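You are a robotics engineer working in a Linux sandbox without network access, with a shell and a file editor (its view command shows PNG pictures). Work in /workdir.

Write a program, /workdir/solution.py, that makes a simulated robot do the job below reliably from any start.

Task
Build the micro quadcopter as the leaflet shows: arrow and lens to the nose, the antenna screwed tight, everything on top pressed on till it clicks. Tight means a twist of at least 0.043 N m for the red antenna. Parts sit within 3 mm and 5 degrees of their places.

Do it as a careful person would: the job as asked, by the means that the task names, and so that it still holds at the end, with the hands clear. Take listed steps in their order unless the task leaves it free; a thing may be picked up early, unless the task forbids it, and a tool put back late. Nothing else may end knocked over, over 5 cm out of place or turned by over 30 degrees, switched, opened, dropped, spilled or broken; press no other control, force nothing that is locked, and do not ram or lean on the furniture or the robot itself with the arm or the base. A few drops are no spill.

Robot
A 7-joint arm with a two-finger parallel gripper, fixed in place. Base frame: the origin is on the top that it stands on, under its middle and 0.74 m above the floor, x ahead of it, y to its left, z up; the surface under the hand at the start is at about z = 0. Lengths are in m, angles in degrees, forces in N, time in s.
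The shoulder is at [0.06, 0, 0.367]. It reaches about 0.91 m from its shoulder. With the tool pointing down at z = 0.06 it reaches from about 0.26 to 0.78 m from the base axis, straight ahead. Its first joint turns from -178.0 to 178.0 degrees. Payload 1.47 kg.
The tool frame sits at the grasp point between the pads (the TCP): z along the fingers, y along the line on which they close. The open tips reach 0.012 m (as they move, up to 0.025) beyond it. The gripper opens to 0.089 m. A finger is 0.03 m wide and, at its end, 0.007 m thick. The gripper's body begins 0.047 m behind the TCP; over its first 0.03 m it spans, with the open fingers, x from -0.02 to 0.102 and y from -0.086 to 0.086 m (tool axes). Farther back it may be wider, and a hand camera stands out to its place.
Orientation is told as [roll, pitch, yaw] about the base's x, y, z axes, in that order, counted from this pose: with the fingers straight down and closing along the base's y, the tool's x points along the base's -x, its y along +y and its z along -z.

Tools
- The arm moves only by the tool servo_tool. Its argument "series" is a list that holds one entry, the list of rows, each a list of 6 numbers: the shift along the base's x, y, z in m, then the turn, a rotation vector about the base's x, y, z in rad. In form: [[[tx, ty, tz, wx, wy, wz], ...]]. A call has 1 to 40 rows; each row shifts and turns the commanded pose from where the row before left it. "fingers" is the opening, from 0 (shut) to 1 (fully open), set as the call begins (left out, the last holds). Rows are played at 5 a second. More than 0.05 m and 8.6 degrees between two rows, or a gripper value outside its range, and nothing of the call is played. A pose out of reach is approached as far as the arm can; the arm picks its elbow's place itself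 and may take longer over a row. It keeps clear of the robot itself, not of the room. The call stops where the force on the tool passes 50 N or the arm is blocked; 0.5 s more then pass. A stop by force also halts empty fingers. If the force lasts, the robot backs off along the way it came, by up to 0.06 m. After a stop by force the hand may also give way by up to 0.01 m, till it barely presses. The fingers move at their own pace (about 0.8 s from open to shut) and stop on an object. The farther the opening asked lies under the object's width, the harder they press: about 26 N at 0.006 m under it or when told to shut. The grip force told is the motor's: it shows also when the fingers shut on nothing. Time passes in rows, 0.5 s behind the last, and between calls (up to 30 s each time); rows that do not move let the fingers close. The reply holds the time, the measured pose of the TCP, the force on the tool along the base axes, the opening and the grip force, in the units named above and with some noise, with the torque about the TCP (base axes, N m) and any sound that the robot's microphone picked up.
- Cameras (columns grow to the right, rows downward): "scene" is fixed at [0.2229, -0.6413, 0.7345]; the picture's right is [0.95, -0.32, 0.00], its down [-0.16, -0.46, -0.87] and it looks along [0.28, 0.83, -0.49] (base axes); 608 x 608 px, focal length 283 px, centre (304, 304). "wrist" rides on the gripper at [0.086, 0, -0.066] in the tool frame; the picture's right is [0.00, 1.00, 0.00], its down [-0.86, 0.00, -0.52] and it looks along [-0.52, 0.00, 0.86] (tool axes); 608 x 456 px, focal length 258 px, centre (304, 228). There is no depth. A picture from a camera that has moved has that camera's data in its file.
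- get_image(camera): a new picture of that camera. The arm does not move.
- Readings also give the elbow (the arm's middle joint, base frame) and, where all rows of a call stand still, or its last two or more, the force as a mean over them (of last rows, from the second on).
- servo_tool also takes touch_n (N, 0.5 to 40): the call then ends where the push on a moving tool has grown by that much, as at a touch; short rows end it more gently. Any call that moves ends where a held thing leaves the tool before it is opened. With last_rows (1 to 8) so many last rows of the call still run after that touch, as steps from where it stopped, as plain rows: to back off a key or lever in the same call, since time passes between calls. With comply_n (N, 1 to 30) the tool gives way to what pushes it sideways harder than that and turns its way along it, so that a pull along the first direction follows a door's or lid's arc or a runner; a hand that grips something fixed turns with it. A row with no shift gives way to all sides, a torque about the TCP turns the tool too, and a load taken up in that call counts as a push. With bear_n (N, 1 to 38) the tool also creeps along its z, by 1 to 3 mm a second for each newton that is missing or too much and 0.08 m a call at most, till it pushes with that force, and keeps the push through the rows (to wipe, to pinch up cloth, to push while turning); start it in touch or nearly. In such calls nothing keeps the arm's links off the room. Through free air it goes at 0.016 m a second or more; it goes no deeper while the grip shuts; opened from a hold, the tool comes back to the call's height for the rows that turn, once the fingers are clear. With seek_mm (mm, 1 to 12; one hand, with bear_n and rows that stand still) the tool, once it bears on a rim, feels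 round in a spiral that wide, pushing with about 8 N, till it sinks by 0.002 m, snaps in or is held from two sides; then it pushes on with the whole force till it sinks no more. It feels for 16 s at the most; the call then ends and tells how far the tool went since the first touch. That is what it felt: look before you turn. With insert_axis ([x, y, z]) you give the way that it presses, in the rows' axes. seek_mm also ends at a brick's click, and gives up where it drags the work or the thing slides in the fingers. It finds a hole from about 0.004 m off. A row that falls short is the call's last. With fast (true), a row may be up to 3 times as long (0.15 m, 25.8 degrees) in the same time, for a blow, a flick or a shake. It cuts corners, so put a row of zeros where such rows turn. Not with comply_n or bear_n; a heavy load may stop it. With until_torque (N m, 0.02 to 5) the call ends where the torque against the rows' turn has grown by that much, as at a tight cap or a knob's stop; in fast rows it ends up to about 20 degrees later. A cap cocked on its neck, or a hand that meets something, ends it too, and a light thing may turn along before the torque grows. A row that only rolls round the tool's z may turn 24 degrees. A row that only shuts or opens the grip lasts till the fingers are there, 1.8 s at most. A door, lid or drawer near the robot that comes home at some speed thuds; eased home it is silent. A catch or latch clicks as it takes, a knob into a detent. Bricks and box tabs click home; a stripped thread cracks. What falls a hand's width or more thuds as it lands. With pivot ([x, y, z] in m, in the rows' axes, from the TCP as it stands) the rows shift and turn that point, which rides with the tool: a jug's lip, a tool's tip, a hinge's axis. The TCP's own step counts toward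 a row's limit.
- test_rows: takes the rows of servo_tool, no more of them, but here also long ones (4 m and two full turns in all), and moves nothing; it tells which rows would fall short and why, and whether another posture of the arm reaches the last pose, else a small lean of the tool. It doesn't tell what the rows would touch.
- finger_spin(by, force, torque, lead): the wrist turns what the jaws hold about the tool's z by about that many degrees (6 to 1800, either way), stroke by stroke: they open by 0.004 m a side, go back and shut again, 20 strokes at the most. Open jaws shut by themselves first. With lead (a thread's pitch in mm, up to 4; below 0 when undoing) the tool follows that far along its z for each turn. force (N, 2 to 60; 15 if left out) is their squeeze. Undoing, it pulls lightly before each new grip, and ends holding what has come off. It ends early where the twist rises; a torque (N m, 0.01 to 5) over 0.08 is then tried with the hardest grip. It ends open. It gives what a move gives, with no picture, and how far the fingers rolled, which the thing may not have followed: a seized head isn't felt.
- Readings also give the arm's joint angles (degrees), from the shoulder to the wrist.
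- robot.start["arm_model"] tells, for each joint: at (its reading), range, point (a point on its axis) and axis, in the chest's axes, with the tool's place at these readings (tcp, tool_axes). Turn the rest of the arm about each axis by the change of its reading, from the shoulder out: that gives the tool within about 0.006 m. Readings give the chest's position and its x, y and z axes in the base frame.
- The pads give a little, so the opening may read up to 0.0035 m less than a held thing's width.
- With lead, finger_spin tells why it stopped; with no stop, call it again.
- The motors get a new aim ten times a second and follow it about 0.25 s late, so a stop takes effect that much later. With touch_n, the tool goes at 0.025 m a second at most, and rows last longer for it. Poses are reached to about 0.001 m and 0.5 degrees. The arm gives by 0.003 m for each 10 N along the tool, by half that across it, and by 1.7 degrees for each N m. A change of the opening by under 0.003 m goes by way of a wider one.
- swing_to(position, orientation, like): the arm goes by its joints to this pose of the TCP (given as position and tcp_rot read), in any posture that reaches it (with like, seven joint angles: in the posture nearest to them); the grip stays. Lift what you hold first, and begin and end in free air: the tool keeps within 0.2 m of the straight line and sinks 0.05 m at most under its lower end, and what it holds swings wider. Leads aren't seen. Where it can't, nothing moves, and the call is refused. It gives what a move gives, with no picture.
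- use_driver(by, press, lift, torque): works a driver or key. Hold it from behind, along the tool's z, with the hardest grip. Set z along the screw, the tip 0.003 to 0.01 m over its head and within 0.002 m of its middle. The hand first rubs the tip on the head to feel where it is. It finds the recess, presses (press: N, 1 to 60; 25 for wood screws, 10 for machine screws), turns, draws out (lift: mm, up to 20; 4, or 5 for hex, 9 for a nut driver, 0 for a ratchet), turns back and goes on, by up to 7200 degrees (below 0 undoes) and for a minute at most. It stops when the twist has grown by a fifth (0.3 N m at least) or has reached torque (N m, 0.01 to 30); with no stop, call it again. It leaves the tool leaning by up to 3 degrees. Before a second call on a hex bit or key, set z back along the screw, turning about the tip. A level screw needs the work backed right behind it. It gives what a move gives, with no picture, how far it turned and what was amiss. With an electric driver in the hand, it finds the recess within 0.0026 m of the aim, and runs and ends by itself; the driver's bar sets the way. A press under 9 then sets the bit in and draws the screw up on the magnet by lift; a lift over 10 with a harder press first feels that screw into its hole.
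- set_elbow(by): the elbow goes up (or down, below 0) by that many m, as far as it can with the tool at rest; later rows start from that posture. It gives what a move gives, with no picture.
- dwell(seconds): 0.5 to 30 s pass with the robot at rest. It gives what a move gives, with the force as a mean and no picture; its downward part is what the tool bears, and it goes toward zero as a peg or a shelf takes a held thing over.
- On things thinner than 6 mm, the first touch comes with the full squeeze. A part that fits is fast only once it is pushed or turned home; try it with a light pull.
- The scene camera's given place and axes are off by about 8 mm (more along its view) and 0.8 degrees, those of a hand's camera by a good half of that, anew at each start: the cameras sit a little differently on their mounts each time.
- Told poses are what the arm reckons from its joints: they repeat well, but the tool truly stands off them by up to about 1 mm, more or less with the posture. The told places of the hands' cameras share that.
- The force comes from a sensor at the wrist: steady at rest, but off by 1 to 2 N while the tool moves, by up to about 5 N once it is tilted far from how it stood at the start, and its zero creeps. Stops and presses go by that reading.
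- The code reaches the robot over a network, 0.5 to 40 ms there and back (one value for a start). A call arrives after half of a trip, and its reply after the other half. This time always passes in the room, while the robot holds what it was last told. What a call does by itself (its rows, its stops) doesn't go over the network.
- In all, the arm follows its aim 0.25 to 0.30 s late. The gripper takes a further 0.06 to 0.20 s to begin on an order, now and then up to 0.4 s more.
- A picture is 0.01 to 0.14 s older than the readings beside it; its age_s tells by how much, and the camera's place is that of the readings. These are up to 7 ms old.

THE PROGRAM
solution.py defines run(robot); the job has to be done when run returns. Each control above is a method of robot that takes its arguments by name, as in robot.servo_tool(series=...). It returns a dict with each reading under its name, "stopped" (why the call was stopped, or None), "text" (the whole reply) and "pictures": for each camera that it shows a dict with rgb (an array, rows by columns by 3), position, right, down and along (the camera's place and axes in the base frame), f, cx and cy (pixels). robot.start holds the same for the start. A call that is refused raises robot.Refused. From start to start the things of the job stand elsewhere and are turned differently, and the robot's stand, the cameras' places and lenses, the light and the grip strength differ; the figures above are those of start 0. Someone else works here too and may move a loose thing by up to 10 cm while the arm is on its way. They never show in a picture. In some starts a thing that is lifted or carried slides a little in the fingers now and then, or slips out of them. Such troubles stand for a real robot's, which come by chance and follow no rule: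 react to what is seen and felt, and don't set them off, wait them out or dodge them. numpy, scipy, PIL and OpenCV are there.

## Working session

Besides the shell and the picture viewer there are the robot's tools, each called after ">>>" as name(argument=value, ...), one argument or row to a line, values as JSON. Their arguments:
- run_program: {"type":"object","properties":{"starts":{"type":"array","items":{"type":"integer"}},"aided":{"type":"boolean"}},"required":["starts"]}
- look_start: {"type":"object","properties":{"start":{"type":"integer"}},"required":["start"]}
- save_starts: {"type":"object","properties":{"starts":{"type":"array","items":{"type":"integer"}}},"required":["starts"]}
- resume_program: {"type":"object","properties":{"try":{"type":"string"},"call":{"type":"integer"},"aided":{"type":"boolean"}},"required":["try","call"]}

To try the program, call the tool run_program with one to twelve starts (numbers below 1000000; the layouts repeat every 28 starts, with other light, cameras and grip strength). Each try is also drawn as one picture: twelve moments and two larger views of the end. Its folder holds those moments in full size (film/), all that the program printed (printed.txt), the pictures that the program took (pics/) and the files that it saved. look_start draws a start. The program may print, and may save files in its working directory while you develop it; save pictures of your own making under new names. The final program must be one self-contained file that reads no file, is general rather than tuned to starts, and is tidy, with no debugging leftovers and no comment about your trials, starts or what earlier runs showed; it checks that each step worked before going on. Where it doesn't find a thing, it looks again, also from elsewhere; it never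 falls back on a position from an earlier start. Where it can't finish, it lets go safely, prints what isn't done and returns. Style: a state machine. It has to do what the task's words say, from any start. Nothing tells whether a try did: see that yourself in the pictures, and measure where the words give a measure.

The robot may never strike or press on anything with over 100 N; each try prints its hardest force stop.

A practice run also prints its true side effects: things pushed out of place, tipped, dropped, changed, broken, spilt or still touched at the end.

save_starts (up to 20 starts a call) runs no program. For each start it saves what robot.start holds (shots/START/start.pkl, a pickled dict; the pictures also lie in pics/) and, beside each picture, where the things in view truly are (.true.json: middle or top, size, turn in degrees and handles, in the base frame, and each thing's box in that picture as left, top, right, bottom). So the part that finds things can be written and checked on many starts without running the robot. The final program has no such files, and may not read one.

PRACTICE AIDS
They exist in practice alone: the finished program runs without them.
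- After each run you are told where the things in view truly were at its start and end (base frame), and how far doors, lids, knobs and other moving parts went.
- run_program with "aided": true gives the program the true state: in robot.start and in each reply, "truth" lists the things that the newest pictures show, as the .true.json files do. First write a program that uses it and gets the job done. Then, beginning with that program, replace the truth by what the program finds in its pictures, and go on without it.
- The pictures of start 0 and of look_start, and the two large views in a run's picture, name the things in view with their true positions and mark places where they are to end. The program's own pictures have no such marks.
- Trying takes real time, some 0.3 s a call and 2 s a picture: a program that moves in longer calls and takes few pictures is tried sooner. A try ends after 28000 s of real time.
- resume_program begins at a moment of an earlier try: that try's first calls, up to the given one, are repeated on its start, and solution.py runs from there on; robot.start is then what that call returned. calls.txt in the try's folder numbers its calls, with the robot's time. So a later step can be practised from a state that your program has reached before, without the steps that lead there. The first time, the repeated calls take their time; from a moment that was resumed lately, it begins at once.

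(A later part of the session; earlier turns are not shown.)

```bash
cd /workdir && python3 -c "
import pickle, numpy as np
from PIL import Image
ims=[]
for i in [1,2,3,4,8,16,25,26,31]:
    s=pickle.load(open(f'shots/{i}/start.pkl','rb'))
    im=s['pictures']['scene']['rgb']; print(im.shape)
    ims.append(np.array(Image.fromarray(im).resize((608,608))))
M=np.vstack([np.hstack(ims[r*3:r*3+3]) for r in range(3)])
Image.fromarray(M).save('tmp/m.png')
"
python3 -c "
import json
for i in [16,17,25,30,1,3]:
    t=json.load(open(f'/workdir/shots/{i}/pics/000_scene.true.json'))['things']
    print(i)
    for x in t: print('   ',x)
" | cut -c1-220 | head -60
```

```text
(608, 608, 3)
(608, 608, 3)
(608, 608, 3)
(608, 608, 3)
(608, 608, 3)
(608, 608, 3)
(608, 608, 3)
(608, 608, 3)
(608, 608, 3)
16
    {'name': 'green flight controller', 'centre': [0.523, 0.287, 0.025], 'size': [0.033, 0.033, 0.013], 'yaw': -136.0, 'tilt': 0, 'foot_top_z': [0.018, 0.032], 'box': [337, 328, 363, 353]}
    {'name': 'blue camera', 'centre': [0.777, 0.264, 0.01], 'size': [0.019, 0.028, 0.019], 'yaw': 137.0, 'tilt': 0, 'foot_top_z': [0.0, 0.019], 'box': [479, 456, 503, 474]}
    {'name': 'yellow cover', 'centre': [0.595, 0.24, 0.031], 'size': [0.039, 0.063, 0.026], 'yaw': 53.0, 'tilt': 0, 'foot_top_z': [0.018, 0.044], 'box': [354, 370, 391, 418]}
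    {'name': 'slim purple battery', 'centre': [0.459, 0.162, 0.028], 'size': [0.017, 0.058, 0.019], 'yaw': 135.0, 'tilt': 0, 'foot_top_z': [0.018, 0.037], 'box': [237, 371, 280, 390]}
    {'name': 'red antenna', 'centre': [0.113, 0.338, 0.03], 'size': [0.018, 0.018, 0.059], 'yaw': 79.0, 'tilt': 0, 'foot_top_z': [0.0, 0.059], 'box': [146, 146, 162, 175]}
    {'name': 'white duct', 'centre': [0.185, 0.205, 0.029], 'size': [0.058, 0.057, 0.022], 'yaw': 0.0, 'tilt': 0, 'foot_top_z': [0.018, 0.04], 'box': [110, 228, 153, 269]}
    {'name': 'white duct', 'centre': [0.284, 0.155, 0.029], 'size': [0.058, 0.057, 0.022], 'yaw': -75.0, 'tilt': 0, 'foot_top_z': [0.018, 0.04], 'box': [138, 290, 181, 333]}
    {'name': 'white duct', 'centre': [0.185, 0.305, 0.029], 'size': [0.058, 0.057, 0.022], 'yaw': 0.0, 'tilt': 0, 'foot_top_z': [0.018, 0.04], 'box': [156, 181, 197, 222]}
    {'name': 'white duct', 'centre': [0.237, 0.383, 0.029], 'size': [0.058, 0.057, 0.022], 'yaw': -171.0, 'tilt': 0, 'foot_top_z': [0.018, 0.04], 'box': [216, 164, 255, 204]}
    {'name': 'orange propeller', 'centre': [0.314, 0.255, 0.025], 'size': [0.049, 0.012, 0.013], 'yaw': 144.0, 'tilt': 0, 'foot_top_z': [0.018, 0.031], 'box': [215, 260, 227, 290]}
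    {'name': 'orange propeller', 'centre': [0.634, 0.092, 0.007], 'size': [0.049, 0.012, 0.013], 'yaw': -43.0, 'tilt': 0, 'foot_top_z': [0.0, 0.013], 'box': [324, 485, 336, 523]}
    {'name': 'green propeller', 'centre': [0.768, 0.352, 0.007], 'size': [0.049, 0.012, 0.013], 'yaw': 35.0, 'tilt': 0, 'foot_top_z': [0.0, 0.013], 'box': [501, 406, 537, 416]}
    {'name': 'green propeller', 'centre': [0.688, 0.158, 0.025], 'size': [0.049, 0.012, 0.013], 'yaw': 157.0, 'tilt': 0, 'foot_top_z': [0.018, 0.031], 'box': [382, 470, 404, 504]}
17
    {'name': 'green flight controller', 'centre': [0.65, 0.288, 0.025], 'size': [0.033, 0.033, 0.013], 'yaw': -18.0, 'tilt': 0, 'foot_top_z': [0.018, 0.032], 'box': [373, 286, 398, 310]}
    {'name': 'blue camera', 'centre': [0.207, 0.366, 0.028], 'size': [0.019, 0.028, 0.019], 'yaw': 122.0, 'tilt': 0, 'foot_top_z': [0.018, 0.037], 'box': [180, 151, 196, 165]}
    {'name': 'yellow cover', 'centre': [0.518, 0.114, 0.024], 'size': [0.039, 0.063, 0.026], 'yaw': -21.0, 'tilt': 48, 'foot_top_z': [-0.005, 0.053], 'box': [258, 337, 294, 367]}
    {'name': 'slim purple battery', 'centre': [0.701, 0.114, 0.009], 'size': [0.017, 0.058, 0.019], 'yaw': 117.0, 'tilt': 90, 'foot_top_z': [0.0, 0.017], 'box': [352, 391, 387, 407]}
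    {'name': 'red antenna', 'centre': [0.611, 0.389, 0.048], 'size': [0.018, 0.018, 0.059], 'yaw': 140.0, 'tilt': 0, 'foot_top_z': [0.018, 0.077], 'box': [386, 226, 399, 244]}
    {'name': 'white duct', 'centre': [0.425, 0.097, 0.011], 'size': [0.058, 0.057, 0.022], 'yaw': 5.0, 'tilt': 0, 'foot_top_z': [0.0, 0.022], 'box': [208, 321, 242, 355]}
    {'name': 'white duct', 'centre': [0.305, 0.317, 0.029], 'size': [0.058, 0.057, 0.022], 'yaw': -45.0, 'tilt': 0, 'foot_top_z': [0.018, 0.04], 'box': [206, 185, 239, 219]}
    {'name': 'white duct', 'centre': [0.185, 0.305, 0.029], 'size': [0.058, 0.057, 0.022], 'yaw': 0.0, 'tilt': 0, 'foot_top_z': [0.018, 0.04], 'box': [145, 163, 179, 197]}
    {'name': 'white duct', 'centre': [0.332, 0.106, 0.011], 'size': [0.058, 0.057, 0.022], 'yaw': -118.0, 'tilt': 0, 'foot_top_z': [0.0, 0.022], 'box': [164, 294, 199, 328]}
    {'name': 'orange propeller', 'centre': [0.745, 0.217, 0.007], 'size': [0.049, 0.012, 0.013], 'yaw': 3.0, 'tilt': 0, 'foot_top_z': [0.0, 0.013], 'box': [402, 352, 429, 365]}
    {'name': 'orange propeller', 'centre': [0.615, 0.119, 0.007], 'size': [0.049, 0.012, 0.013], 'yaw': -2.0, 'tilt': 158, 'foot_top_z': [-0.008, 0.022], 'box': [315, 368, 338, 383]}
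    {'name': 'green propeller', 'centre': [0.443, 0.382, 0.025], 'size': [0.049, 0.012, 0.013], 'yaw': 124.0, 'tilt': 0, 'foot_top_z': [0.018, 0.031], 'box': [302, 193, 309, 218]}
    {'name': 'green propeller', 'centre': [0.666, 0.396, 0.025], 'size': [0.049, 0.012, 0.013], 'yaw': -98.0, 'tilt': 0, 'foot_top_z': [0.018, 0.031], 'box': [410, 240, 426, 262]}
25
    {'name': 'green flight controller', 'centre': [0.288, -0.705, 0.007], 'size': [0.033, 0.033, 0.013], 'yaw': -79.0, 'tilt': 180, 'foot_top_z': [0.0, 0.014], 'box': [451, 325, 475, 349]}
    {'name': 'blue camera', 'centre': [0.345, -0.223, 0.028], 'size': [0.019, 0.028, 0.019], 'yaw': 125.0, 'tilt': 0, 'foot_top_z': [0.018, 0.037], 'box': [253, 150, 264, 167]}
    {'name': 'yellow cover', 'centre': [0.112, -0.466, 0.013], 'size': [0.039, 0.063, 0.026], 'yaw': 128.0, 'tilt': 5, 'foot_top_z': [-0.001, 0.028], 'box': [280, 320, 304, 357]}
    {'name': 'slim purple battery', 'centre': [0.236, -0.612, 0.028], 'size': [0.017, 0.058, 0.019], 'yaw': -80.0, 'tilt': 0, 'foot_top_z': [0.018, 0.037], 'box': [392, 311, 415, 346]}
    {'name': 'red antenna', 'centre': [0.324, -0.138, 0.048], 'size': [0.018, 0.018, 0.059], 'yaw': -41.0, 'tilt': 0, 'foot_top_z': [0.018, 0.077], 'box': [206, 124, 218, 147]}
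    {'name': 'white duct', 'centre': [0.205, -0.135, 0.029], 'size': [0.058, 0.057, 0.022], 'yaw': -90.0, 'tilt': 0, 'foot_top_z': [0.018, 0.04], 'box': [155, 172, 190, 207]}
    {'name': 'white duct', 'centre': [0.115, -0.353, 0.02], 'size': [0.058, 0.057, 0.022], 'yaw': -126.0, 'tilt': 20, 'foot_top_z': [-0.004, 0.045], 'box': [222, 282, 258, 316]}
    {'name': 'white duct', 'centre': [0.224, -0.228, 0.029], 'size': [0.058, 0.057, 0.022], 'yaw': -35.0, 'tilt': 0, 'foot_top_z': [0.018, 0.04], 'box': [203, 192, 237, 227]}
    {'name': 'white duct', 'centre': [0.093, -0.21, 0.011], 'size': [0.058, 0.057, 0.022], 'yaw': -79.0, 'tilt': 0, 'foot_top_z': [0.0, 0.022], 'box': [151, 247, 186, 282]}
    {'name': 'orange propeller', 'centre': [0.137, -0.682, 0.007], 'size': [0.049, 0.012, 0.013], 'yaw': -155.0, 'tilt': 0, 'foot_top_z': [0.0, 0.013], 'box': [399, 386, 407, 415]}
    {'name': 'orange propeller', 'centre': [0.087, -0.621, 0.007], 'size': [0.049, 0.012, 0.013], 'yaw': -109.0, 'tilt': 0, 'foot_top_z': [0.0, 0.013], 'box': [348, 392, 366, 416]}
    {'name': 'green propeller', 'centre': [0.338, -0.719, 0.007], 'size': [0.049, 0.012, 0.013], 'yaw': 157.0, 'tilt': 0, 'foot_top_z': [0.0, 0.013], 'box': [472, 311, 495, 327]}
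    {'name': 'green propeller', 'centre': [0.393, -0.43, 0.025], 'size': [0.049, 0.012, 0.013], 'yaw': 121.0, 'tilt': 0, 'foot_top_z': [0.018, 0.031], 'box': [353, 197, 380, 205]}
30
    {'name': 'green flight controller', 'centre': [0.568, 0.11, 0.007], 'size': [0.033, 0.033, 0.013], 'yaw': 21.0, 'tilt': 0, 'foot_top_z': [0.0, 0.014], 'box': [328, 427, 355, 455]}
    {'name': 'blue camera', 'centre': [0.476, 0.185, 0.028], 'size': [0.019, 0.028, 0.019], 'yaw': -116.0, 'tilt': 0, 'foot_top_z': [0.018, 0.037], 'box': [345, 357, 358, 375]}
    {'name': 'yellow cover', 'centre': [0.509, 0.287, 0.031], 'size': [0.039, 0.063, 0.026], 'yaw': 123.0, 'tilt': 0, 'foot_top_z': [0.018, 0.044], 'box': [395, 334, 436, 367]}
    {'name': 'slim purple battery', 'centre': [0.607, 0.264, 0.028], 'size': [0.017, 0.058, 0.019], 'yaw': 149.0, 'tilt': 0, 'foot_top_z': [0.018, 0.037], 'box': [418, 403, 457, 416]}
    {'name': 'red antenna', 'centre': [0.175, 0.16, 0.027], 'size': [0.018, 0.018, 0.059], 'yaw': -86.0, 'tilt': 91, 'foot_top_z': [0.014, 0.04], 'box': [236, 216, 261, 246]}
    {'name': 'white duct', 'centre': [0.202, 0.245, 0.029], 'size': [0.058, 0.057, 0.022], 'yaw': -22.0, 'tilt': 0, 'foot_top_z': [0.018, 0.04], 'box': [280, 202, 313, 237]}
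    {'name': 'white duct', 'centre': [0.266, 0.102, 0.011], 'size': [0.058, 0.057, 0.022], 'yaw': 90.0, 'tilt': 0, 'foot_top_z': [0.0, 0.022], 'box': [227, 273, 262, 309]}
    {'name': 'white duct', 'centre': [0.085, 0.305, 0.029], 'size': [0.058, 0.057, 0.022], 'yaw': 0.0, 'tilt': 0, 'foot_top_z': [0.018, 0.04], 'box': [276, 140, 308, 173]}
    {'name': 'white duct', 'centre': [0.261, 0.381, 0.029], 'size': [0.058, 0.057, 0.022], 'yaw': -86.0, 'tilt': 0, 'foot_top_z': [0.018, 0.04], 'box': [362, 193, 396, 227]}
    {'name': 'orange propeller', 'centre': [0.659, 0.313, 0.007], 'size': [0.049, 0.012, 0.013], 'yaw': -62.0, 'tilt': 0, 'foot_top_z': [0.0, 0.013], 'box': [470, 411, 486, 438]}
    {'name': 'orange propeller', 'centre': [0.271, 0.182, 0.025], 'size': [0.049, 0.012, 0.013], 'yaw': 15.0, 'tilt': 0, 'foot_top_z': [0.018, 0.031], 'box': [275, 259, 296, 278]}
    {'name': 'green propeller', 'centre': [0.126, 0.229, 0.025], 'size': [0.049, 0.012, 0.013], 'yaw': 132.0, 'tilt': 0, 'foot_top_z': [0.018, 0.031], 'box': [262, 182, 273, 205]}
    {'name': 'green propeller', 'centre': [0.337, 0.115, 0.007], 'size': [0.049, 0.012, 0.013], 'yaw': -119.0, 'tilt': 0, 'foot_top_z': [0.0, 0.013], 'box': [257, 317, 286, 326]}
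1
    {'name': 'green flight controller', 'centre': [0.632, 0.305, 0.025], 'size': [0.033, 0.033, 0.013], 'yaw': 153.0, 'tilt': 0, 'foot_top_z': [0.018, 0.032], 'box': [429, 415, 460, 439]}
    {'name': 'blue camera', 'centre': [0.378, 0.188, 0.028], 'size': [0.019, 0.028, 0.019], 'yaw': 94.0, 'tilt': 0, 'foot_top_z': [0.018, 0.037], 'box': [254, 334, 273, 354]}
    {'name': 'yellow cover', 'centre': [0.758, 0.302, 0.013], 'size': [0.039, 0.063, 0.026], 'yaw': -72.0, 'tilt': 0, 'foot_top_z': [0.0, 0.026], 'box': [488, 479, 546, 527]}
```

View /workdir/tmp/m.png

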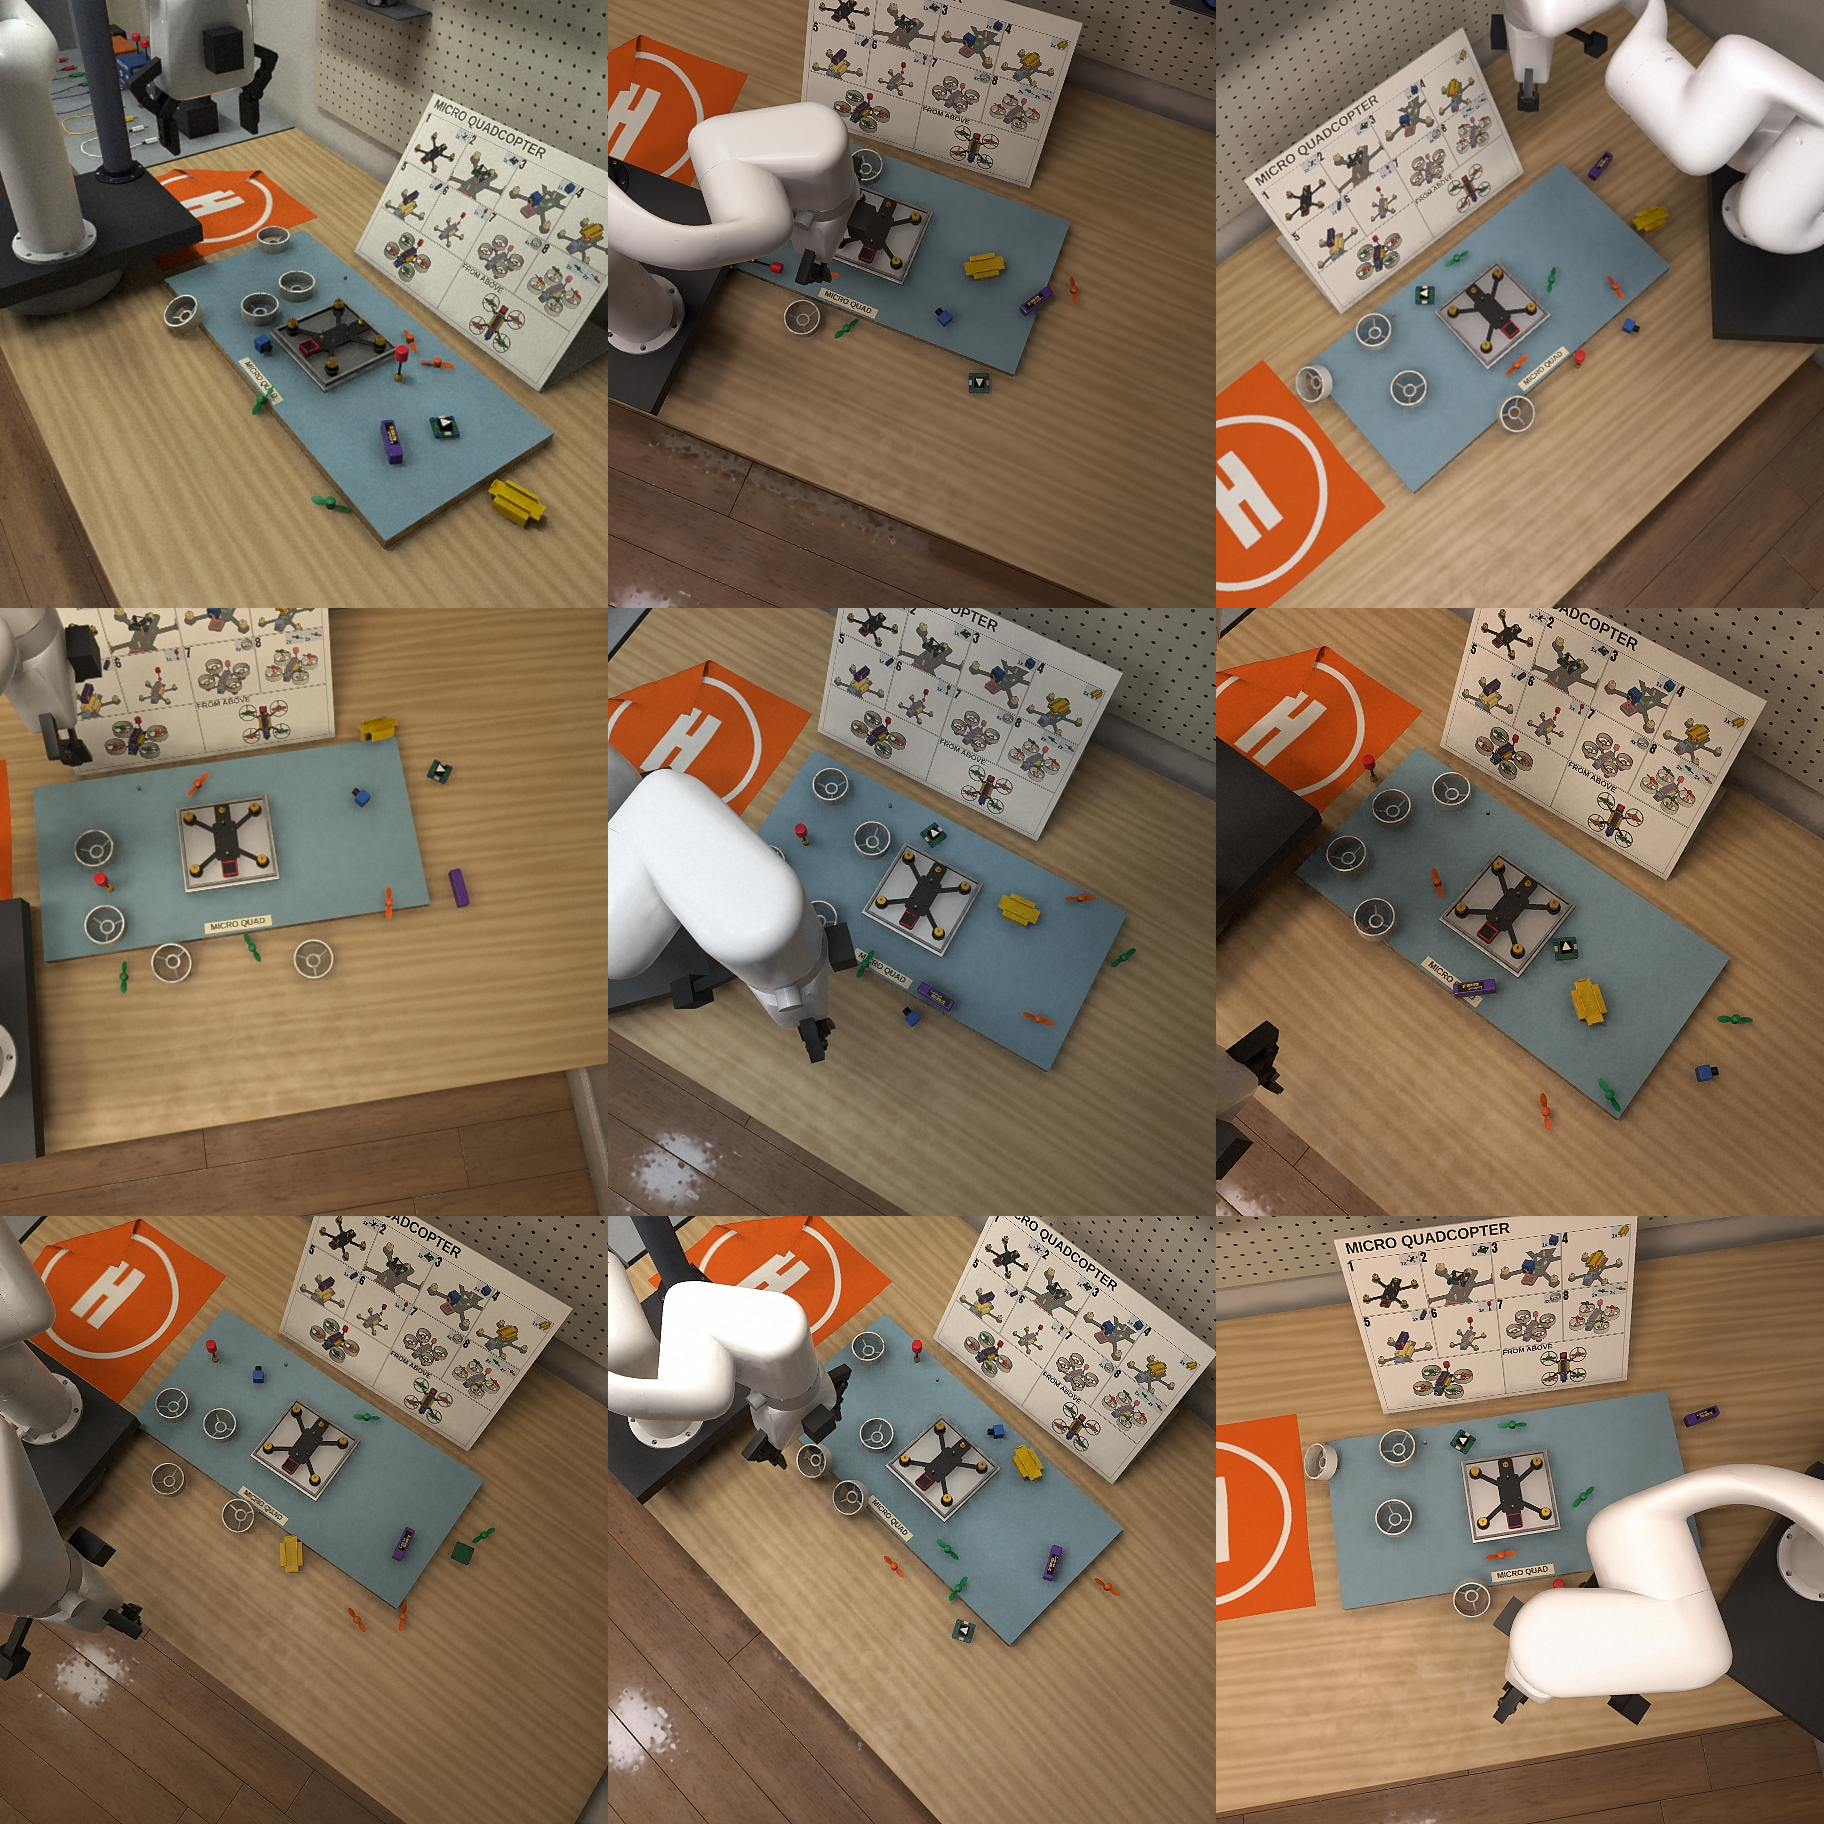

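View /workdir/runs/003_start5/pics/000_wrist.png

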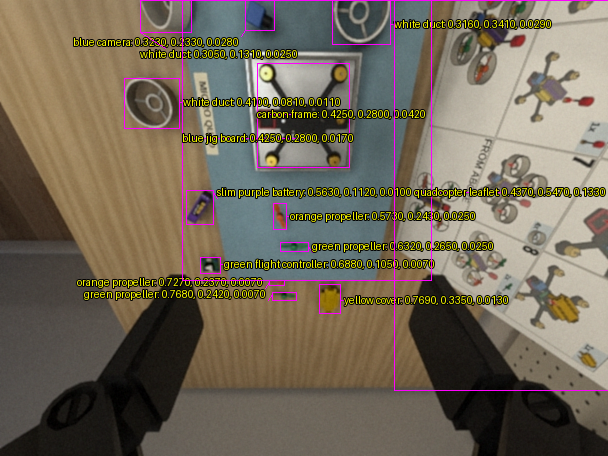

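```bash
cd /workdir && cat > tmp/tab2.py <<'E'
import json,pickle,numpy as np
for i in range(40):
    T={}
    for c in ('wrist','scene'):
        for x in json.load(open(f'shots/{i}/pics/000_{c}.true.json'))['things']:
            T[(x['name'],tuple(x['centre']))]=x
    parts=[x for x in T.values() if any(k in x['name'] for k in('duct','propeller','antenna','camera','cover','battery','controller'))]
    print(i,len(parts),'maxr %.2f'%max(np.hypot(*x['centre'][:2]) for x in parts),'minr %.2f'%min(np.hypot(*x['centre'][:2]) for x in parts),[(x['name'].split()[-1],x['tilt'],x['centre']) for x in parts if x['tilt']>1])
E
python3 tmp/tab2.py
```

```text
0 13 maxr 0.79 minr 0.24 []
1 13 maxr 0.82 minr 0.27 [('duct', 26, [0.241, 0.124, 0.023]), ('propeller', 47, [0.46, 0.133, 0.02])]
2 11 maxr 0.73 minr 0.24 [('antenna', 91, [0.175, 0.16, 0.027])]
3 13 maxr 0.84 minr 0.23 [('duct', 37, [0.782, 0.31, 0.026]), ('duct', 28, [0.451, 0.343, 0.023])]
4 13 maxr 0.85 minr 0.27 [('cover', 31, [0.687, 0.436, 0.021]), ('battery', 180, [0.765, 0.159, 0.01]), ('duct', 19, [0.322, 0.11, 0.02])]
5 12 maxr 0.84 minr 0.28 [('duct', 35, [0.305, 0.131, 0.025])]
6 13 maxr 0.88 minr 0.31 []
7 13 maxr 0.84 minr 0.31 [('cover', 29, [0.723, 0.068, 0.017]), ('duct', 20, [0.425, 0.063, 0.02])]
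8 13 maxr 0.78 minr 0.24 []
9 13 maxr 0.78 minr 0.28 [('cover', 29, [0.476, 0.117, 0.017])]
10 13 maxr 0.84 minr 0.36 [('controller', 32, [0.505, 0.131, 0.017]), ('battery', 90, [0.791, 0.156, 0.009]), ('duct', 24, [0.335, 0.121, 0.022]), ('propeller', 90, [0.582, 0.115, 0.006])]
11 13 maxr 0.84 minr 0.32 [('duct', 26, [0.342, 0.074, 0.023])]
12 13 maxr 0.79 minr 0.27 [('propeller', 90, [0.576, 0.101, 0.006])]
13 13 maxr 0.84 minr 0.27 [('battery', 32, [0.501, 0.077, 0.021])]
14 13 maxr 0.81 minr 0.37 [('cover', 29, [0.781, 0.219, 0.017])]
15 13 maxr 0.88 minr 0.28 [('cover', 10, [0.793, 0.138, 0.013]), ('duct', 27, [0.502, 0.076, 0.023])]
16 13 maxr 0.84 minr 0.28 []
17 13 maxr 0.78 minr 0.35 [('cover', 48, [0.518, 0.114, 0.024]), ('battery', 90, [0.701, 0.114, 0.009]), ('propeller', 158, [0.615, 0.119, 0.007])]
18 13 maxr 0.80 minr 0.27 [('cover', 24, [0.687, 0.407, 0.023]), ('duct', 31, [0.236, 0.129, 0.024])]
19 13 maxr 0.83 minr 0.28 [('controller', 31, [0.474, 0.129, 0.016]), ('cover', 29, [0.741, 0.38, 0.017]), ('propeller', 33, [0.534, 0.126, 0.015])]
20 13 maxr 0.81 minr 0.24 [('controller', 32, [0.632, 0.131, 0.017]), ('duct', 24, [0.342, 0.122, 0.022]), ('propeller', 90, [0.672, 0.23, 0.006])]
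21 13 maxr 0.86 minr 0.32 [('camera', 179, [0.828, 0.128, 0.01]), ('duct', 32, [0.521, 0.129, 0.024]), ('duct', 32, [0.175, 0.375, 0.025])]
22 13 maxr 0.79 minr 0.29 [('cover', 4, [0.737, 0.057, 0.013])]
23 13 maxr 0.67 minr 0.32 [('controller', 11, [0.525, 0.147, 0.023]), ('cover', 9, [0.385, 0.145, 0.028])]
24 13 maxr 0.77 minr 0.26 [('duct', 29, [0.073, 0.313, 0.024])]
25 13 maxr 0.79 minr 0.23 [('controller', 180, [0.288, -0.705, 0.007]), ('cover', 5, [0.112, -0.466, 0.013]), ('duct', 20, [0.115, -0.353, 0.02])]
26 13 maxr 0.83 minr 0.29 [('duct', 34, [0.261, 0.131, 0.025]), ('duct', 31, [0.354, 0.129, 0.025])]
27 13 maxr 0.74 minr 0.25 [('cover', 38, [0.58, 0.137, 0.027]), ('duct', 31, [0.075, 0.364, 0.025]), ('propeller', 90, [0.471, 0.107, 0.006])]
28 13 maxr 0.79 minr 0.24 []
29 13 maxr 0.82 minr 0.27 [('duct', 26, [0.241, 0.124, 0.023]), ('propeller', 47, [0.46, 0.133, 0.02])]
30 13 maxr 0.73 minr 0.24 [('antenna', 91, [0.175, 0.16, 0.027])]
31 13 maxr 0.84 minr 0.23 [('duct', 37, [0.782, 0.31, 0.026]), ('duct', 28, [0.451, 0.343, 0.023])]
32 13 maxr 0.85 minr 0.27 [('cover', 31, [0.687, 0.436, 0.021]), ('battery', 180, [0.765, 0.159, 0.01]), ('duct', 19, [0.322, 0.11, 0.02])]
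33 13 maxr 0.84 minr 0.28 [('duct', 35, [0.305, 0.131, 0.025])]
34 13 maxr 0.88 minr 0.31 []
35 13 maxr 0.84 minr 0.31 [('cover', 29, [0.723, 0.069, 0.017]), ('duct', 20, [0.425, 0.063, 0.02])]
36 13 maxr 0.78 minr 0.24 []
37 12 maxr 0.78 minr 0.28 [('cover', 29, [0.476, 0.117, 0.017])]
38 13 maxr 0.84 minr 0.36 [('controller', 32, [0.505, 0.131, 0.017]), ('battery', 90, [0.791, 0.156, 0.009]), ('duct', 24, [0.335, 0.121, 0.022]), ('propeller', 90, [0.582, 0.115, 0.006])]
39 13 maxr 0.84 minr 0.32 [('duct', 26, [0.342, 0.074, 0.023])]
```

```bash
mkdir -p /workdir/dev && cd /workdir && cat > dev/base.py <<'E'
import numpy as np, pickle, time
from scipy.spatial.transform import Rotation as Rot
R0=np.diag([-1.,1,-1])
def rot_of(r): return Rot.from_euler('xyz',r['tcp_rot'],degrees=True).as_matrix()@R0
def rpy_of(R): return Rot.from_matrix(R@R0).as_euler('xyz',degrees=True)
def Rz(a): return Rot.from_euler('z',a,degrees=True).as_matrix()
def Ry(a): return Rot.from_euler('y',a,degrees=True).as_matrix()
def Rx(a): return Rot.from_euler('x',a,degrees=True).as_matrix()
CAM_P=np.array([0.086,0,-0.066]); CAM_R=np.array([[0,1,0],[-0.856,0,-0.517],[-0.517,0,0.856]]).T
class Arm:
    def __init__(s,robot):
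        s.robot=robot; s.last=robot.start; s.p=np.array(s.last['position']); s.R=rot_of(s.last); s.log=[]
    def note(s,r,tag=''):
        s.last=r; s.p=np.array(r['position']); s.R=rot_of(r)
        return r
    def rows(s,p,R,step=0.045,ang=8):
        d=np.array(p)-s.p; w=Rot.from_matrix(R@s.R.T).as_rotvec()
        n=max(1,int(np.ceil(max(np.linalg.norm(d)/step,np.degrees(np.linalg.norm(w))/ang))))
        return [list(np.r_[d,w]/n)]*n
    def go(s,p,R=None,step=0.045,ang=8,**k):
        R=s.R if R is None else R
        rows=s.rows(p,R,step,ang)
        while rows:
            r=s.note(s.robot.servo_tool(series=[rows[:40]],**k)); rows=rows[40:]
            if r['stopped']: print('stopped',r['stopped']); break
        return r
    def look(s,tag='',cam='wrist'):
        r=s.robot.get_image(camera=cam)
        s.log.append((tag,r)); return r
    def save(s,name='log.pkl'):
        pickle.dump(s.log,open(name,'wb'))
def cam_pose(eye,along,down):
    a=np.array(along,float); a/=np.linalg.norm(a); d=np.array(down,float); d-=a*(a@d); d/=np.linalg.norm(d)
    Rc=np.array([np.cross(d,a),d,a]).T
    R=Rc@CAM_R.T
    u,_,v=np.linalg.svd(R); R=u@v
    return np.array(eye)-R@CAM_P,R
E
cat dev/base.py > solution.py; cat >> solution.py <<'E'
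def run(robot):
    a=Arm(robot)
    print(robot.start.keys()); print([x for x in dir(robot) if not x.startswith('_')])
    t=time.time()
    # camera behind the hand, looking toward the leaflet (+y)
    r=a.go([0.40,0.30,0.30],Rz(90)@R0)
    print(r.keys(),r['text'], list(r['pictures'].keys()), time.time()-t)
    r=a.look('a'); print(r.keys(),r['text'], time.time()-t)
    n=np.array([0,np.cos(np.radians(20)),-np.sin(np.radians(20))])
    for (x,h) in [(0.40,0.15)]:
        c=np.array([x,0.4455+0.364*h,h])
        al=np.array([0,np.cos(np.radians(35)),-np.sin(np.radians(35))])
        p,R=cam_pose(c-al*0.26,al,[0,0,1])
        print(p,rpy_of(R))
        print(robot.test_rows(series=[a.rows(p,R)])['text'])
        a.go(p,R); a.look('all')
    for h in (0.2,0.125,0.05):
        for x in (0.25,0.35,0.45,0.55):
            c=np.array([x,0.4455+0.364*h,h])
            al=np.array([0,np.cos(np.radians(40)),-np.sin(np.radians(40))])
            p,R=cam_pose(c-al*0.17,al,[0,0,1])
            r=a.go(p,R); print(p,r['position'],r['tcp_rot'],r['joint angles']); a.look('p')
    a.save()
E
```

```text
(no output)
```

>>> run_program(
  starts=[0],
  aided=true,
)

```text
start 0: the program ran to its end; ended at 19 s after 29 calls; force stops 0; side effects: none; picture: runs/004_start0/film.png
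truly, at the start (base frame, m): green flight controller middle [0.553, 0.336, 0.025], turned 11.0 degrees; blue camera middle [0.252, 0.205, 0.028], turned -8.0 degrees; yellow cover middle [0.614, 0.215, 0.031], turned -27.0 degrees; slim purple battery middle [0.611, 0.116, 0.01], turned 100.0 degrees; red antenna middle [0.21, 0.232, 0.048], turned -66.0 degrees; white duct middle [0.187, 0.154, 0.029], turned 162.0 degrees; white duct middle [0.115, 0.376, 0.029], turned -124.0 degrees; white duct middle [0.427, 0.156, 0.029], turned -147.0 degrees; white duct middle [0.478, 0.384, 0.029], turned 168.0 degrees; orange propeller middle [0.272, 0.107, 0.007], turned -138.0 degrees; orange propeller middle [0.717, 0.339, 0.007], turned -179.0 degrees; green propeller middle [0.348, 0.107, 0.007], turned -30.0 degrees; green propeller middle [0.633, 0.389, 0.025], turned 159.0 degrees; grey wire reel middle [-0.015, 0.649, 0.377], turned 180.0 degrees; quadcopter leaflet middle [0.403, 0.542, 0.133], turned -2.0 degrees; carbon frame middle [0.375, 0.28, 0.042], turned 0.0 degrees
truly, at the end (base frame, m): blue camera middle [0.252, 0.205, 0.028], turned -8.0 degrees; yellow cover middle [0.614, 0.215, 0.031], turned -27.0 degrees; slim purple battery middle [0.611, 0.116, 0.01], turned 100.0 degrees; red antenna middle [0.21, 0.232, 0.048], turned -66.0 degrees; white duct middle [0.187, 0.154, 0.029], turned 162.0 degrees; white duct middle [0.427, 0.156, 0.029], turned -147.0 degrees; white duct middle [0.478, 0.384, 0.029], turned 168.0 degrees; orange propeller middle [0.272, 0.107, 0.007], turned -138.0 degrees; green propeller middle [0.348, 0.107, 0.007], turned -30.0 degrees; quadcopter leaflet middle [0.403, 0.542, 0.133], turned -2.0 degrees; carbon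 frame middle [0.375, 0.28, 0.042], turned 0.0 degrees; blue jig board middle [0.375, 0.28, 0.017], turned 0.0 degrees
, 'force', 'moment', 'grip_width', 'finger_force', 'joint angles', 'elbow', "joints allow a turn about the tool's z of", 'chest position', 'chest axes', 'truth', 'pictures']) clock: 4.7
position: [0.4007, 0.3006, 0.2996]
tcp_rot: [-0.1, -0.3, 90.0]
force: [0.0, -0.1, -0.3]
moment: [0.02, -0.01, 0.0]
grip_width: 0.0887
finger_force: 0.0
joint angles: [161.8, -102.5, -54.2, 115.7, -86.4, 127.1, -175.3]
elbow: [0.3511, -0.051, 0.334]
joints allow a turn about the tool's z of: [350.0, 0.0]
chest position: [0.0, -0.0002, 0.3671]
chest axes: [[1.0, 0.0, 0.0], [0.0, 1.0, 0.0], [0.0, 0.0, 1.0]] [] 3.6603684425354004
dict_keys(['stopped', 'text', 'taken', 'truth', 'pictures']) taken 4.843693017959595
[0.4        0.39247193 0.27357465] [-6.36110936e-15 -2.38692009e+01  9.00000000e+01]
would fall short: row 1, 2, 3 (row 1: joint 7 at its end (1 is at the shoulder); short by 0.022 m and 5.0 degrees; another posture of the arm reaches the last pose)
[0.25       0.49079573 0.27463393] [0.2499, 0.4911, 0.2748] [0.0, -18.5, 89.9] [174.9, -92.1, -70.9, 120.5, -90.0, 90.8, -154.9]
[0.35       0.49079573 0.27463393] [0.35, 0.4904, 0.275] [0.1, -19.2, 90.1] [171.9, -93.4, -70.8, 110.2, -90.4, 90.4, -168.6]
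[0.45       0.49079573 0.27463393] [0.4041, 0.4907, 0.2747] [0.1, -18.7, 89.7] [172.4, -91.8, -71.7, 102.0, -89.3, 89.6, -175.6]
[0.55       0.49079573 0.27463393] [0.4064, 0.4898, 0.274] [0.0, -18.7, 89.2] [171.7, -90.1, -73.1, 102.0, -88.1, 87.9, -175.3]
[0.25       0.46349573 0.19963393] [0.2499, 0.4633, 0.1997] [-0.1, -18.9, 89.9] [166.2, -95.1, -81.2, 129.5, -96.6, 82.9, -154.6]
[0.35       0.46349573 0.19963393] [0.3507, 0.4634, 0.1997] [0.1, -18.9, 90.1] [163.3, -92.6, -82.5, 117.9, -92.3, 79.3, -168.9]
[0.45       0.46349573 0.19963393] [0.407, 0.4615, 0.1986] [-0.1, -18.9, 89.0] [162.7, -84.2, -87.7, 110.6, -85.3, 71.3, -175.3]
[0.55       0.46349573 0.19963393] [0.4092, 0.462, 0.1986] [-0.1, -19.0, 89.0] [163.4, -92.1, -82.9, 110.2, -91.0, 78.5, -175.5]
[0.25       0.43619573 0.12463393] [0.2504, 0.4355, 0.1248] [-0.2, -18.9, 90.0] [159.4, -95.2, -93.5, 134.6, -104.2, 74.1, -154.8]
[0.35       0.43619573 0.12463393] [0.3499, 0.4369, 0.1249] [0.1, -18.9, 90.0] [157.2, -96.1, -92.2, 122.9, -99.7, 72.9, -169.4]
[0.45       0.43619573 0.12463393] [0.4062, 0.4359, 0.1247] [-0.3, -18.7, 89.1] [158.2, -89.9, -94.8, 115.1, -93.7, 67.0, -175.3]
[0.55       0.43619573 0.12463393] [0.4076, 0.4357, 0.1249] [-0.4, -18.7, 89.0] [158.8, -84.6, -97.8, 114.9, -90.2, 62.1, -175.2]
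```

```bash
cd /workdir && ls runs/004_start0 runs/004_start0/pics && head -c 1500 runs/004_start0/printed.txt; cat runs/004_start0/calls.txt | head -8; python3 -c "
import pickle, numpy as np, glob
from PIL import Image
L=pickle.load(open(glob.glob('runs/004_start0/**/log.pkl',recursive=True)[0],'rb'))
ims=[r['pictures']['wrist']['rgb'][::-1,::-1] for t,r in L]
print(len(ims), L[0][1]['pictures']['wrist'].keys(), L[0][1]['pictures']['wrist']['position'])
ims=[ims[i] for i in (1,2,3,4,6,7,8,10,11,12,0,0)]
M=np.vstack([np.hstack(ims[r*3:r*3+3]) for r in range(4)])
Image.fromarray(M).save('tmp/m.png')
"
```

```text
runs/004_start0:
calls.txt
film
film.png
log.pkl
pics
printed.txt
solution.py

runs/004_start0/pics:
000_scene.json
000_scene.png
000_wrist.json
000_wrist.png
002_wrist.json
002_wrist.png
006_wrist.json
006_wrist.png
008_wrist.json
008_wrist.png
010_wrist.json
010_wrist.png
012_wrist.json
012_wrist.png
014_wrist.json
014_wrist.png
017_wrist.json
017_wrist.png
019_wrist.json
019_wrist.png
021_wrist.json
021_wrist.png
023_wrist.json
023_wrist.png
025_wrist.json
025_wrist.png
028_wrist.json
028_wrist.png
030_wrist.json
030_wrist.png
032_wrist.json
032_wrist.png
dict_keys(['stopped', 'text', 'clock', 'position', 'tcp_rot', 'force', 'moment', 'grip_width', 'finger_force', 'joint angles', 'elbow', 'chest position', 'chest axes', 'truth', 'pictures', 'arm_model'])
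['Refused', 'start']
dict_keys(['stopped', 'text', 'clock', 'position', 'tcp_rot', 'force', 'moment', 'grip_width', 'finger_force', 'joint angles', 'elbow', "joints allow a turn about the tool's z of", 'chest position', 'chest axes', 'truth', 'pictures']) clock: 4.7
position: [0.4007, 0.3006, 0.2996]
tcp_rot: [-0.1, -0.3, 90.0]
force: [0.0, -0.1, -0.3]
moment: [0.02, -0.01, 0.0]
grip_width: 0.0887
finger_force: 0.0
joint angles: [161.8, -102.5, -54.2, 115.7, -86.4, 127.1, -175.3]
elbow: [0.3511, -0.051, 0.334]
joints allow a turn about the tool's z of: [350.0, 0.0]
chest position: [0.0, -0.0002, 0.3671]
chest axes: [[1.0, 0.0, 0.0], [0.0, 1.0, 0.0], [0.0, 0.0, 1.0]] [] 3.6603684425354004
dict_keys(['stopped', 'text', 'taken', 'truth', 'pictures']) taken 4.843693017959595
[0.4        0.39247193 0.27357465] [-6.36110936e-15 -2.38692009e+01  9.00000000e+01]
would fall short: row 1, 2, 3 (row 1: joint 7 at its end (1 is at the shoulder); short by 0.022 m and 5.0 degrees; another posture of the arm reaches the last pose)
[0.25       0.49079573 0.27463393] [0.2499, 0.4911, 0.2748] [0.0, -18.5, 89.9] [174.9, -92.1, -70.9, 120.5, -90.0, 90.8, -154.9]
[0.35       0.49079573 0.27463393] [0.35, 0.4904, 0.275] [0.1, -19.2, 90.1] [171.9, -93.4, -70.8, 110.2, -90.4, 90.4, -168.6]
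[0.45     1 4.7 s servo_tool
2 4.8 s get_image
3 4.8 s test_rows
4 5.5 s servo_tool
5 5.6 s get_image
6 7.4 s servo_tool
7 7.4 s get_image
8 8.6 s servo_tool
14 dict_keys(['position', 'right', 'down', 'along', 'f', 'cx', 'cy', 'age_s', 'rgb']) [0.4015 0.2129 0.3656]
```

View /workdir/tmp/m.png

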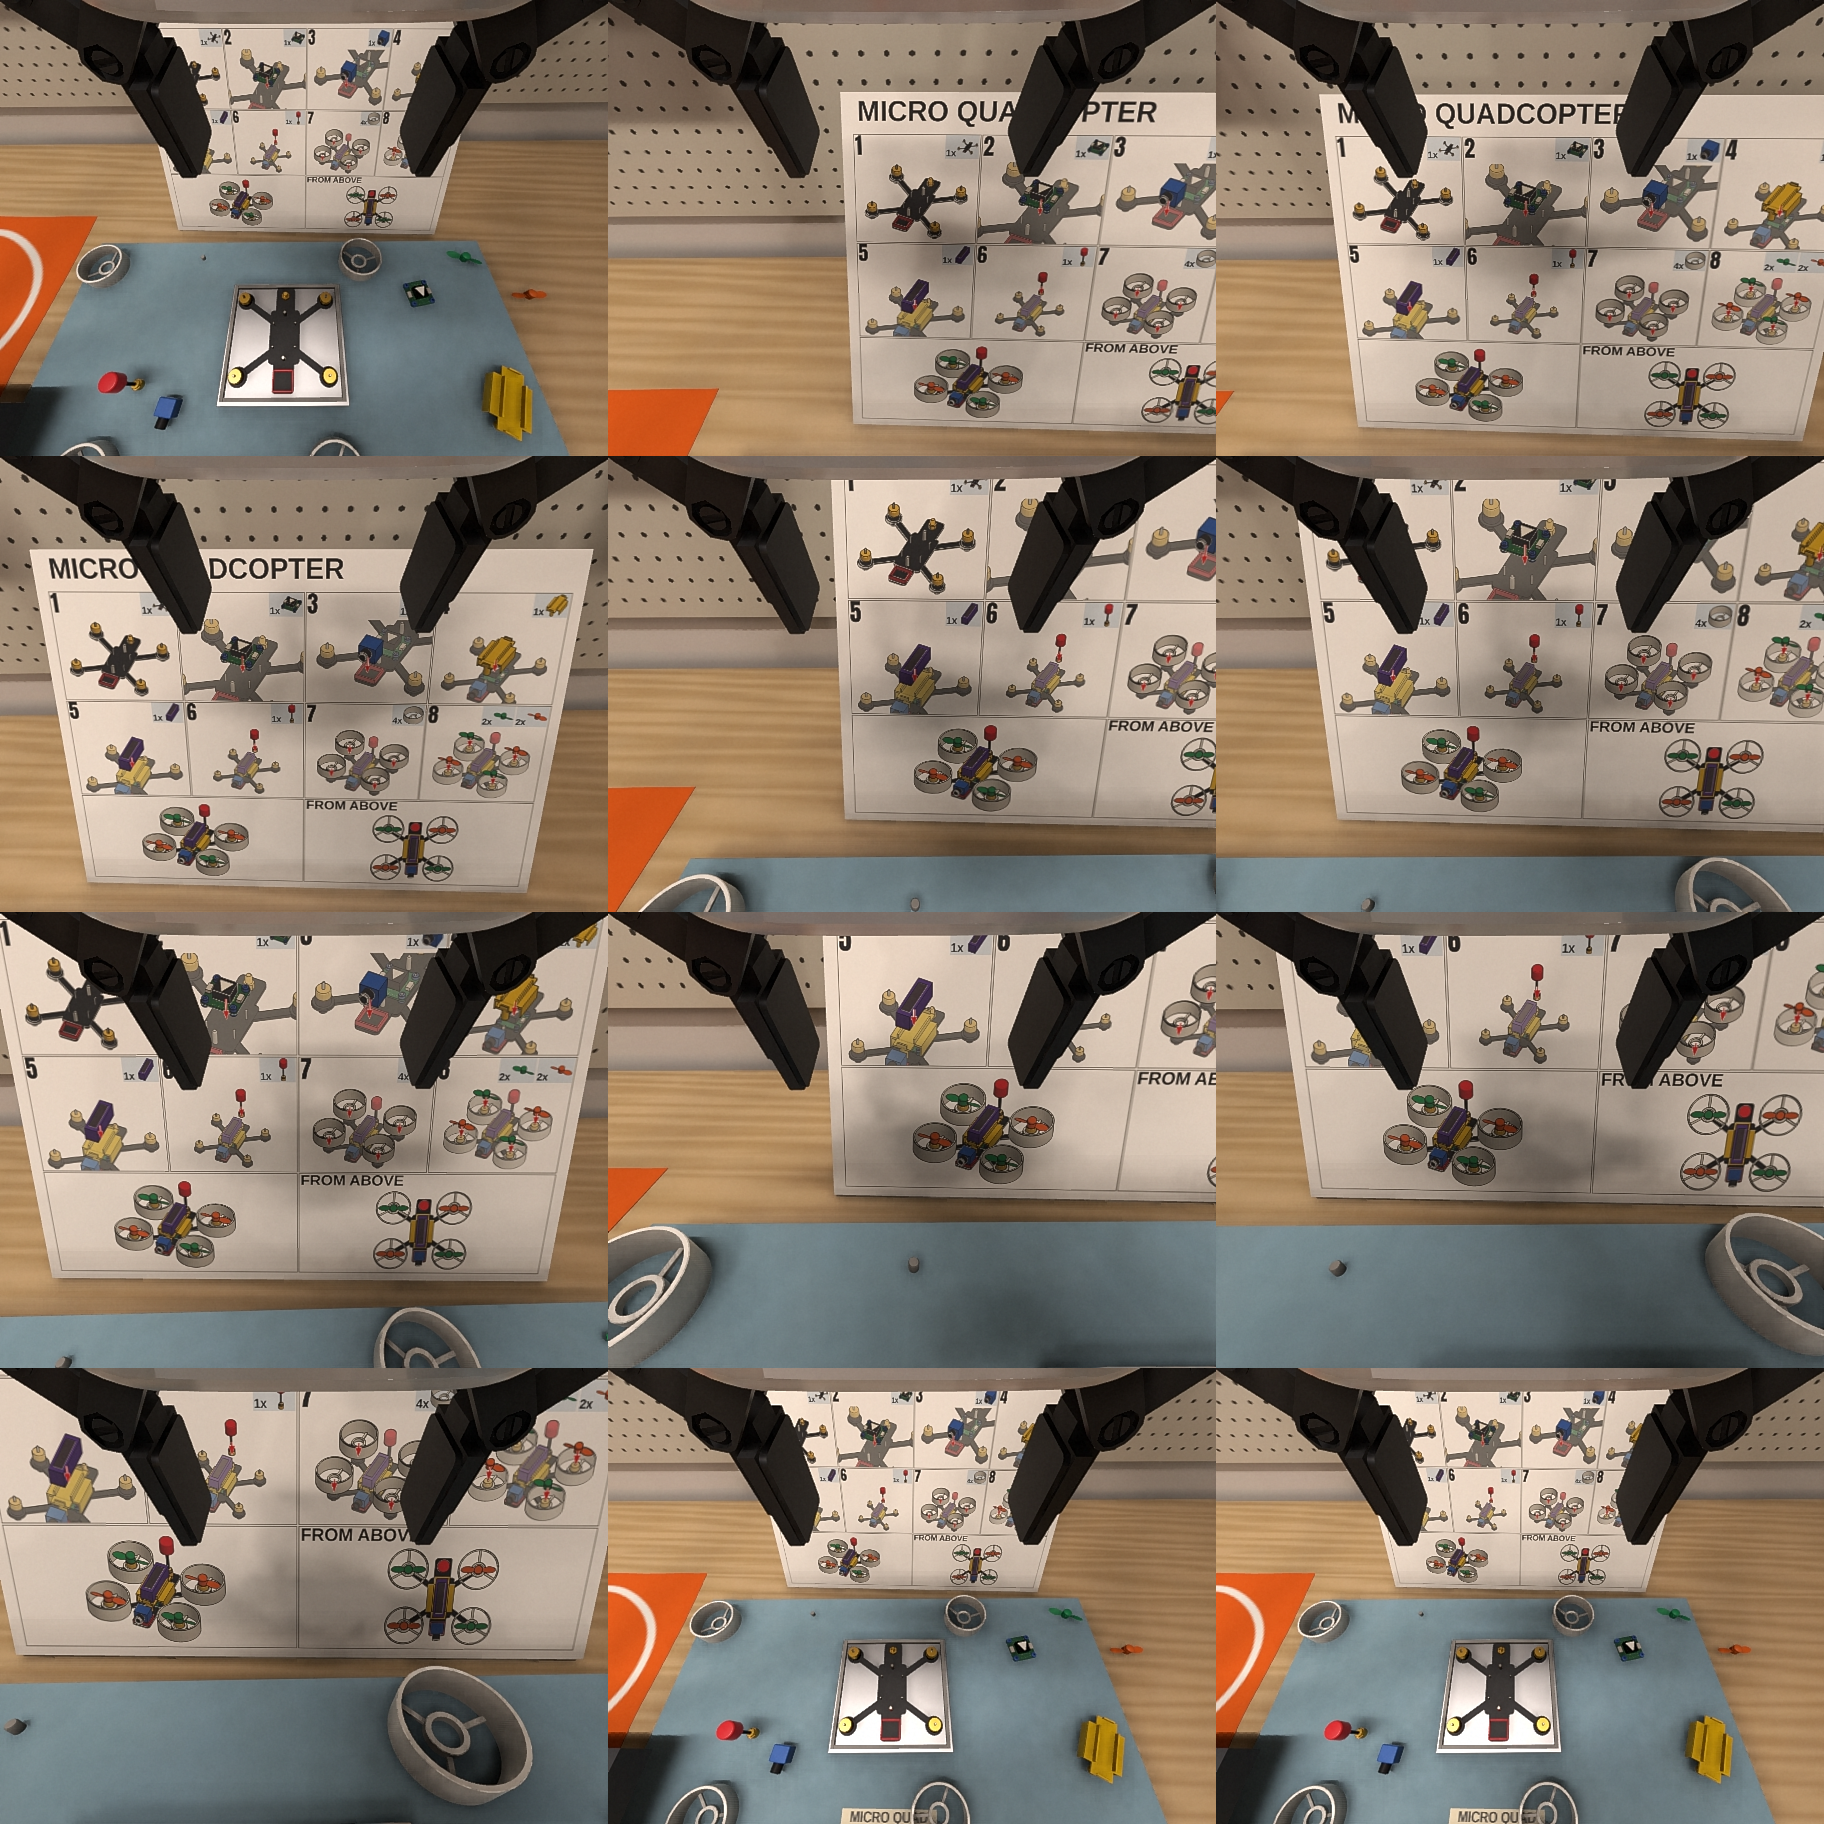

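```bash
cd /workdir && python3 -c "
import pickle, numpy as np, glob, cv2
from PIL import Image
L=pickle.load(open('runs/004_start0/log.pkl','rb'))
ims=[np.ascontiguousarray(r['pictures']['wrist']['rgb'][::-1,::-1]) for t,r in L]
def c(i,x,y,w=150): return cv2.resize(ims[i][y:y+w,x:x+w],(600,600),interpolation=cv2.INTER_CUBIC)
M=np.vstack([np.hstack([c(6,235,15),c(7,235,10),c(8,290,10)]),np.hstack([c(10,230,20),c(12,365,150),c(12,85,140)]),np.hstack([c(12,290,10),c(12,450,10),c(4,425,125)])])
Image.fromarray(M).save('tmp/m.png')
"
```

```text
(no output)
```

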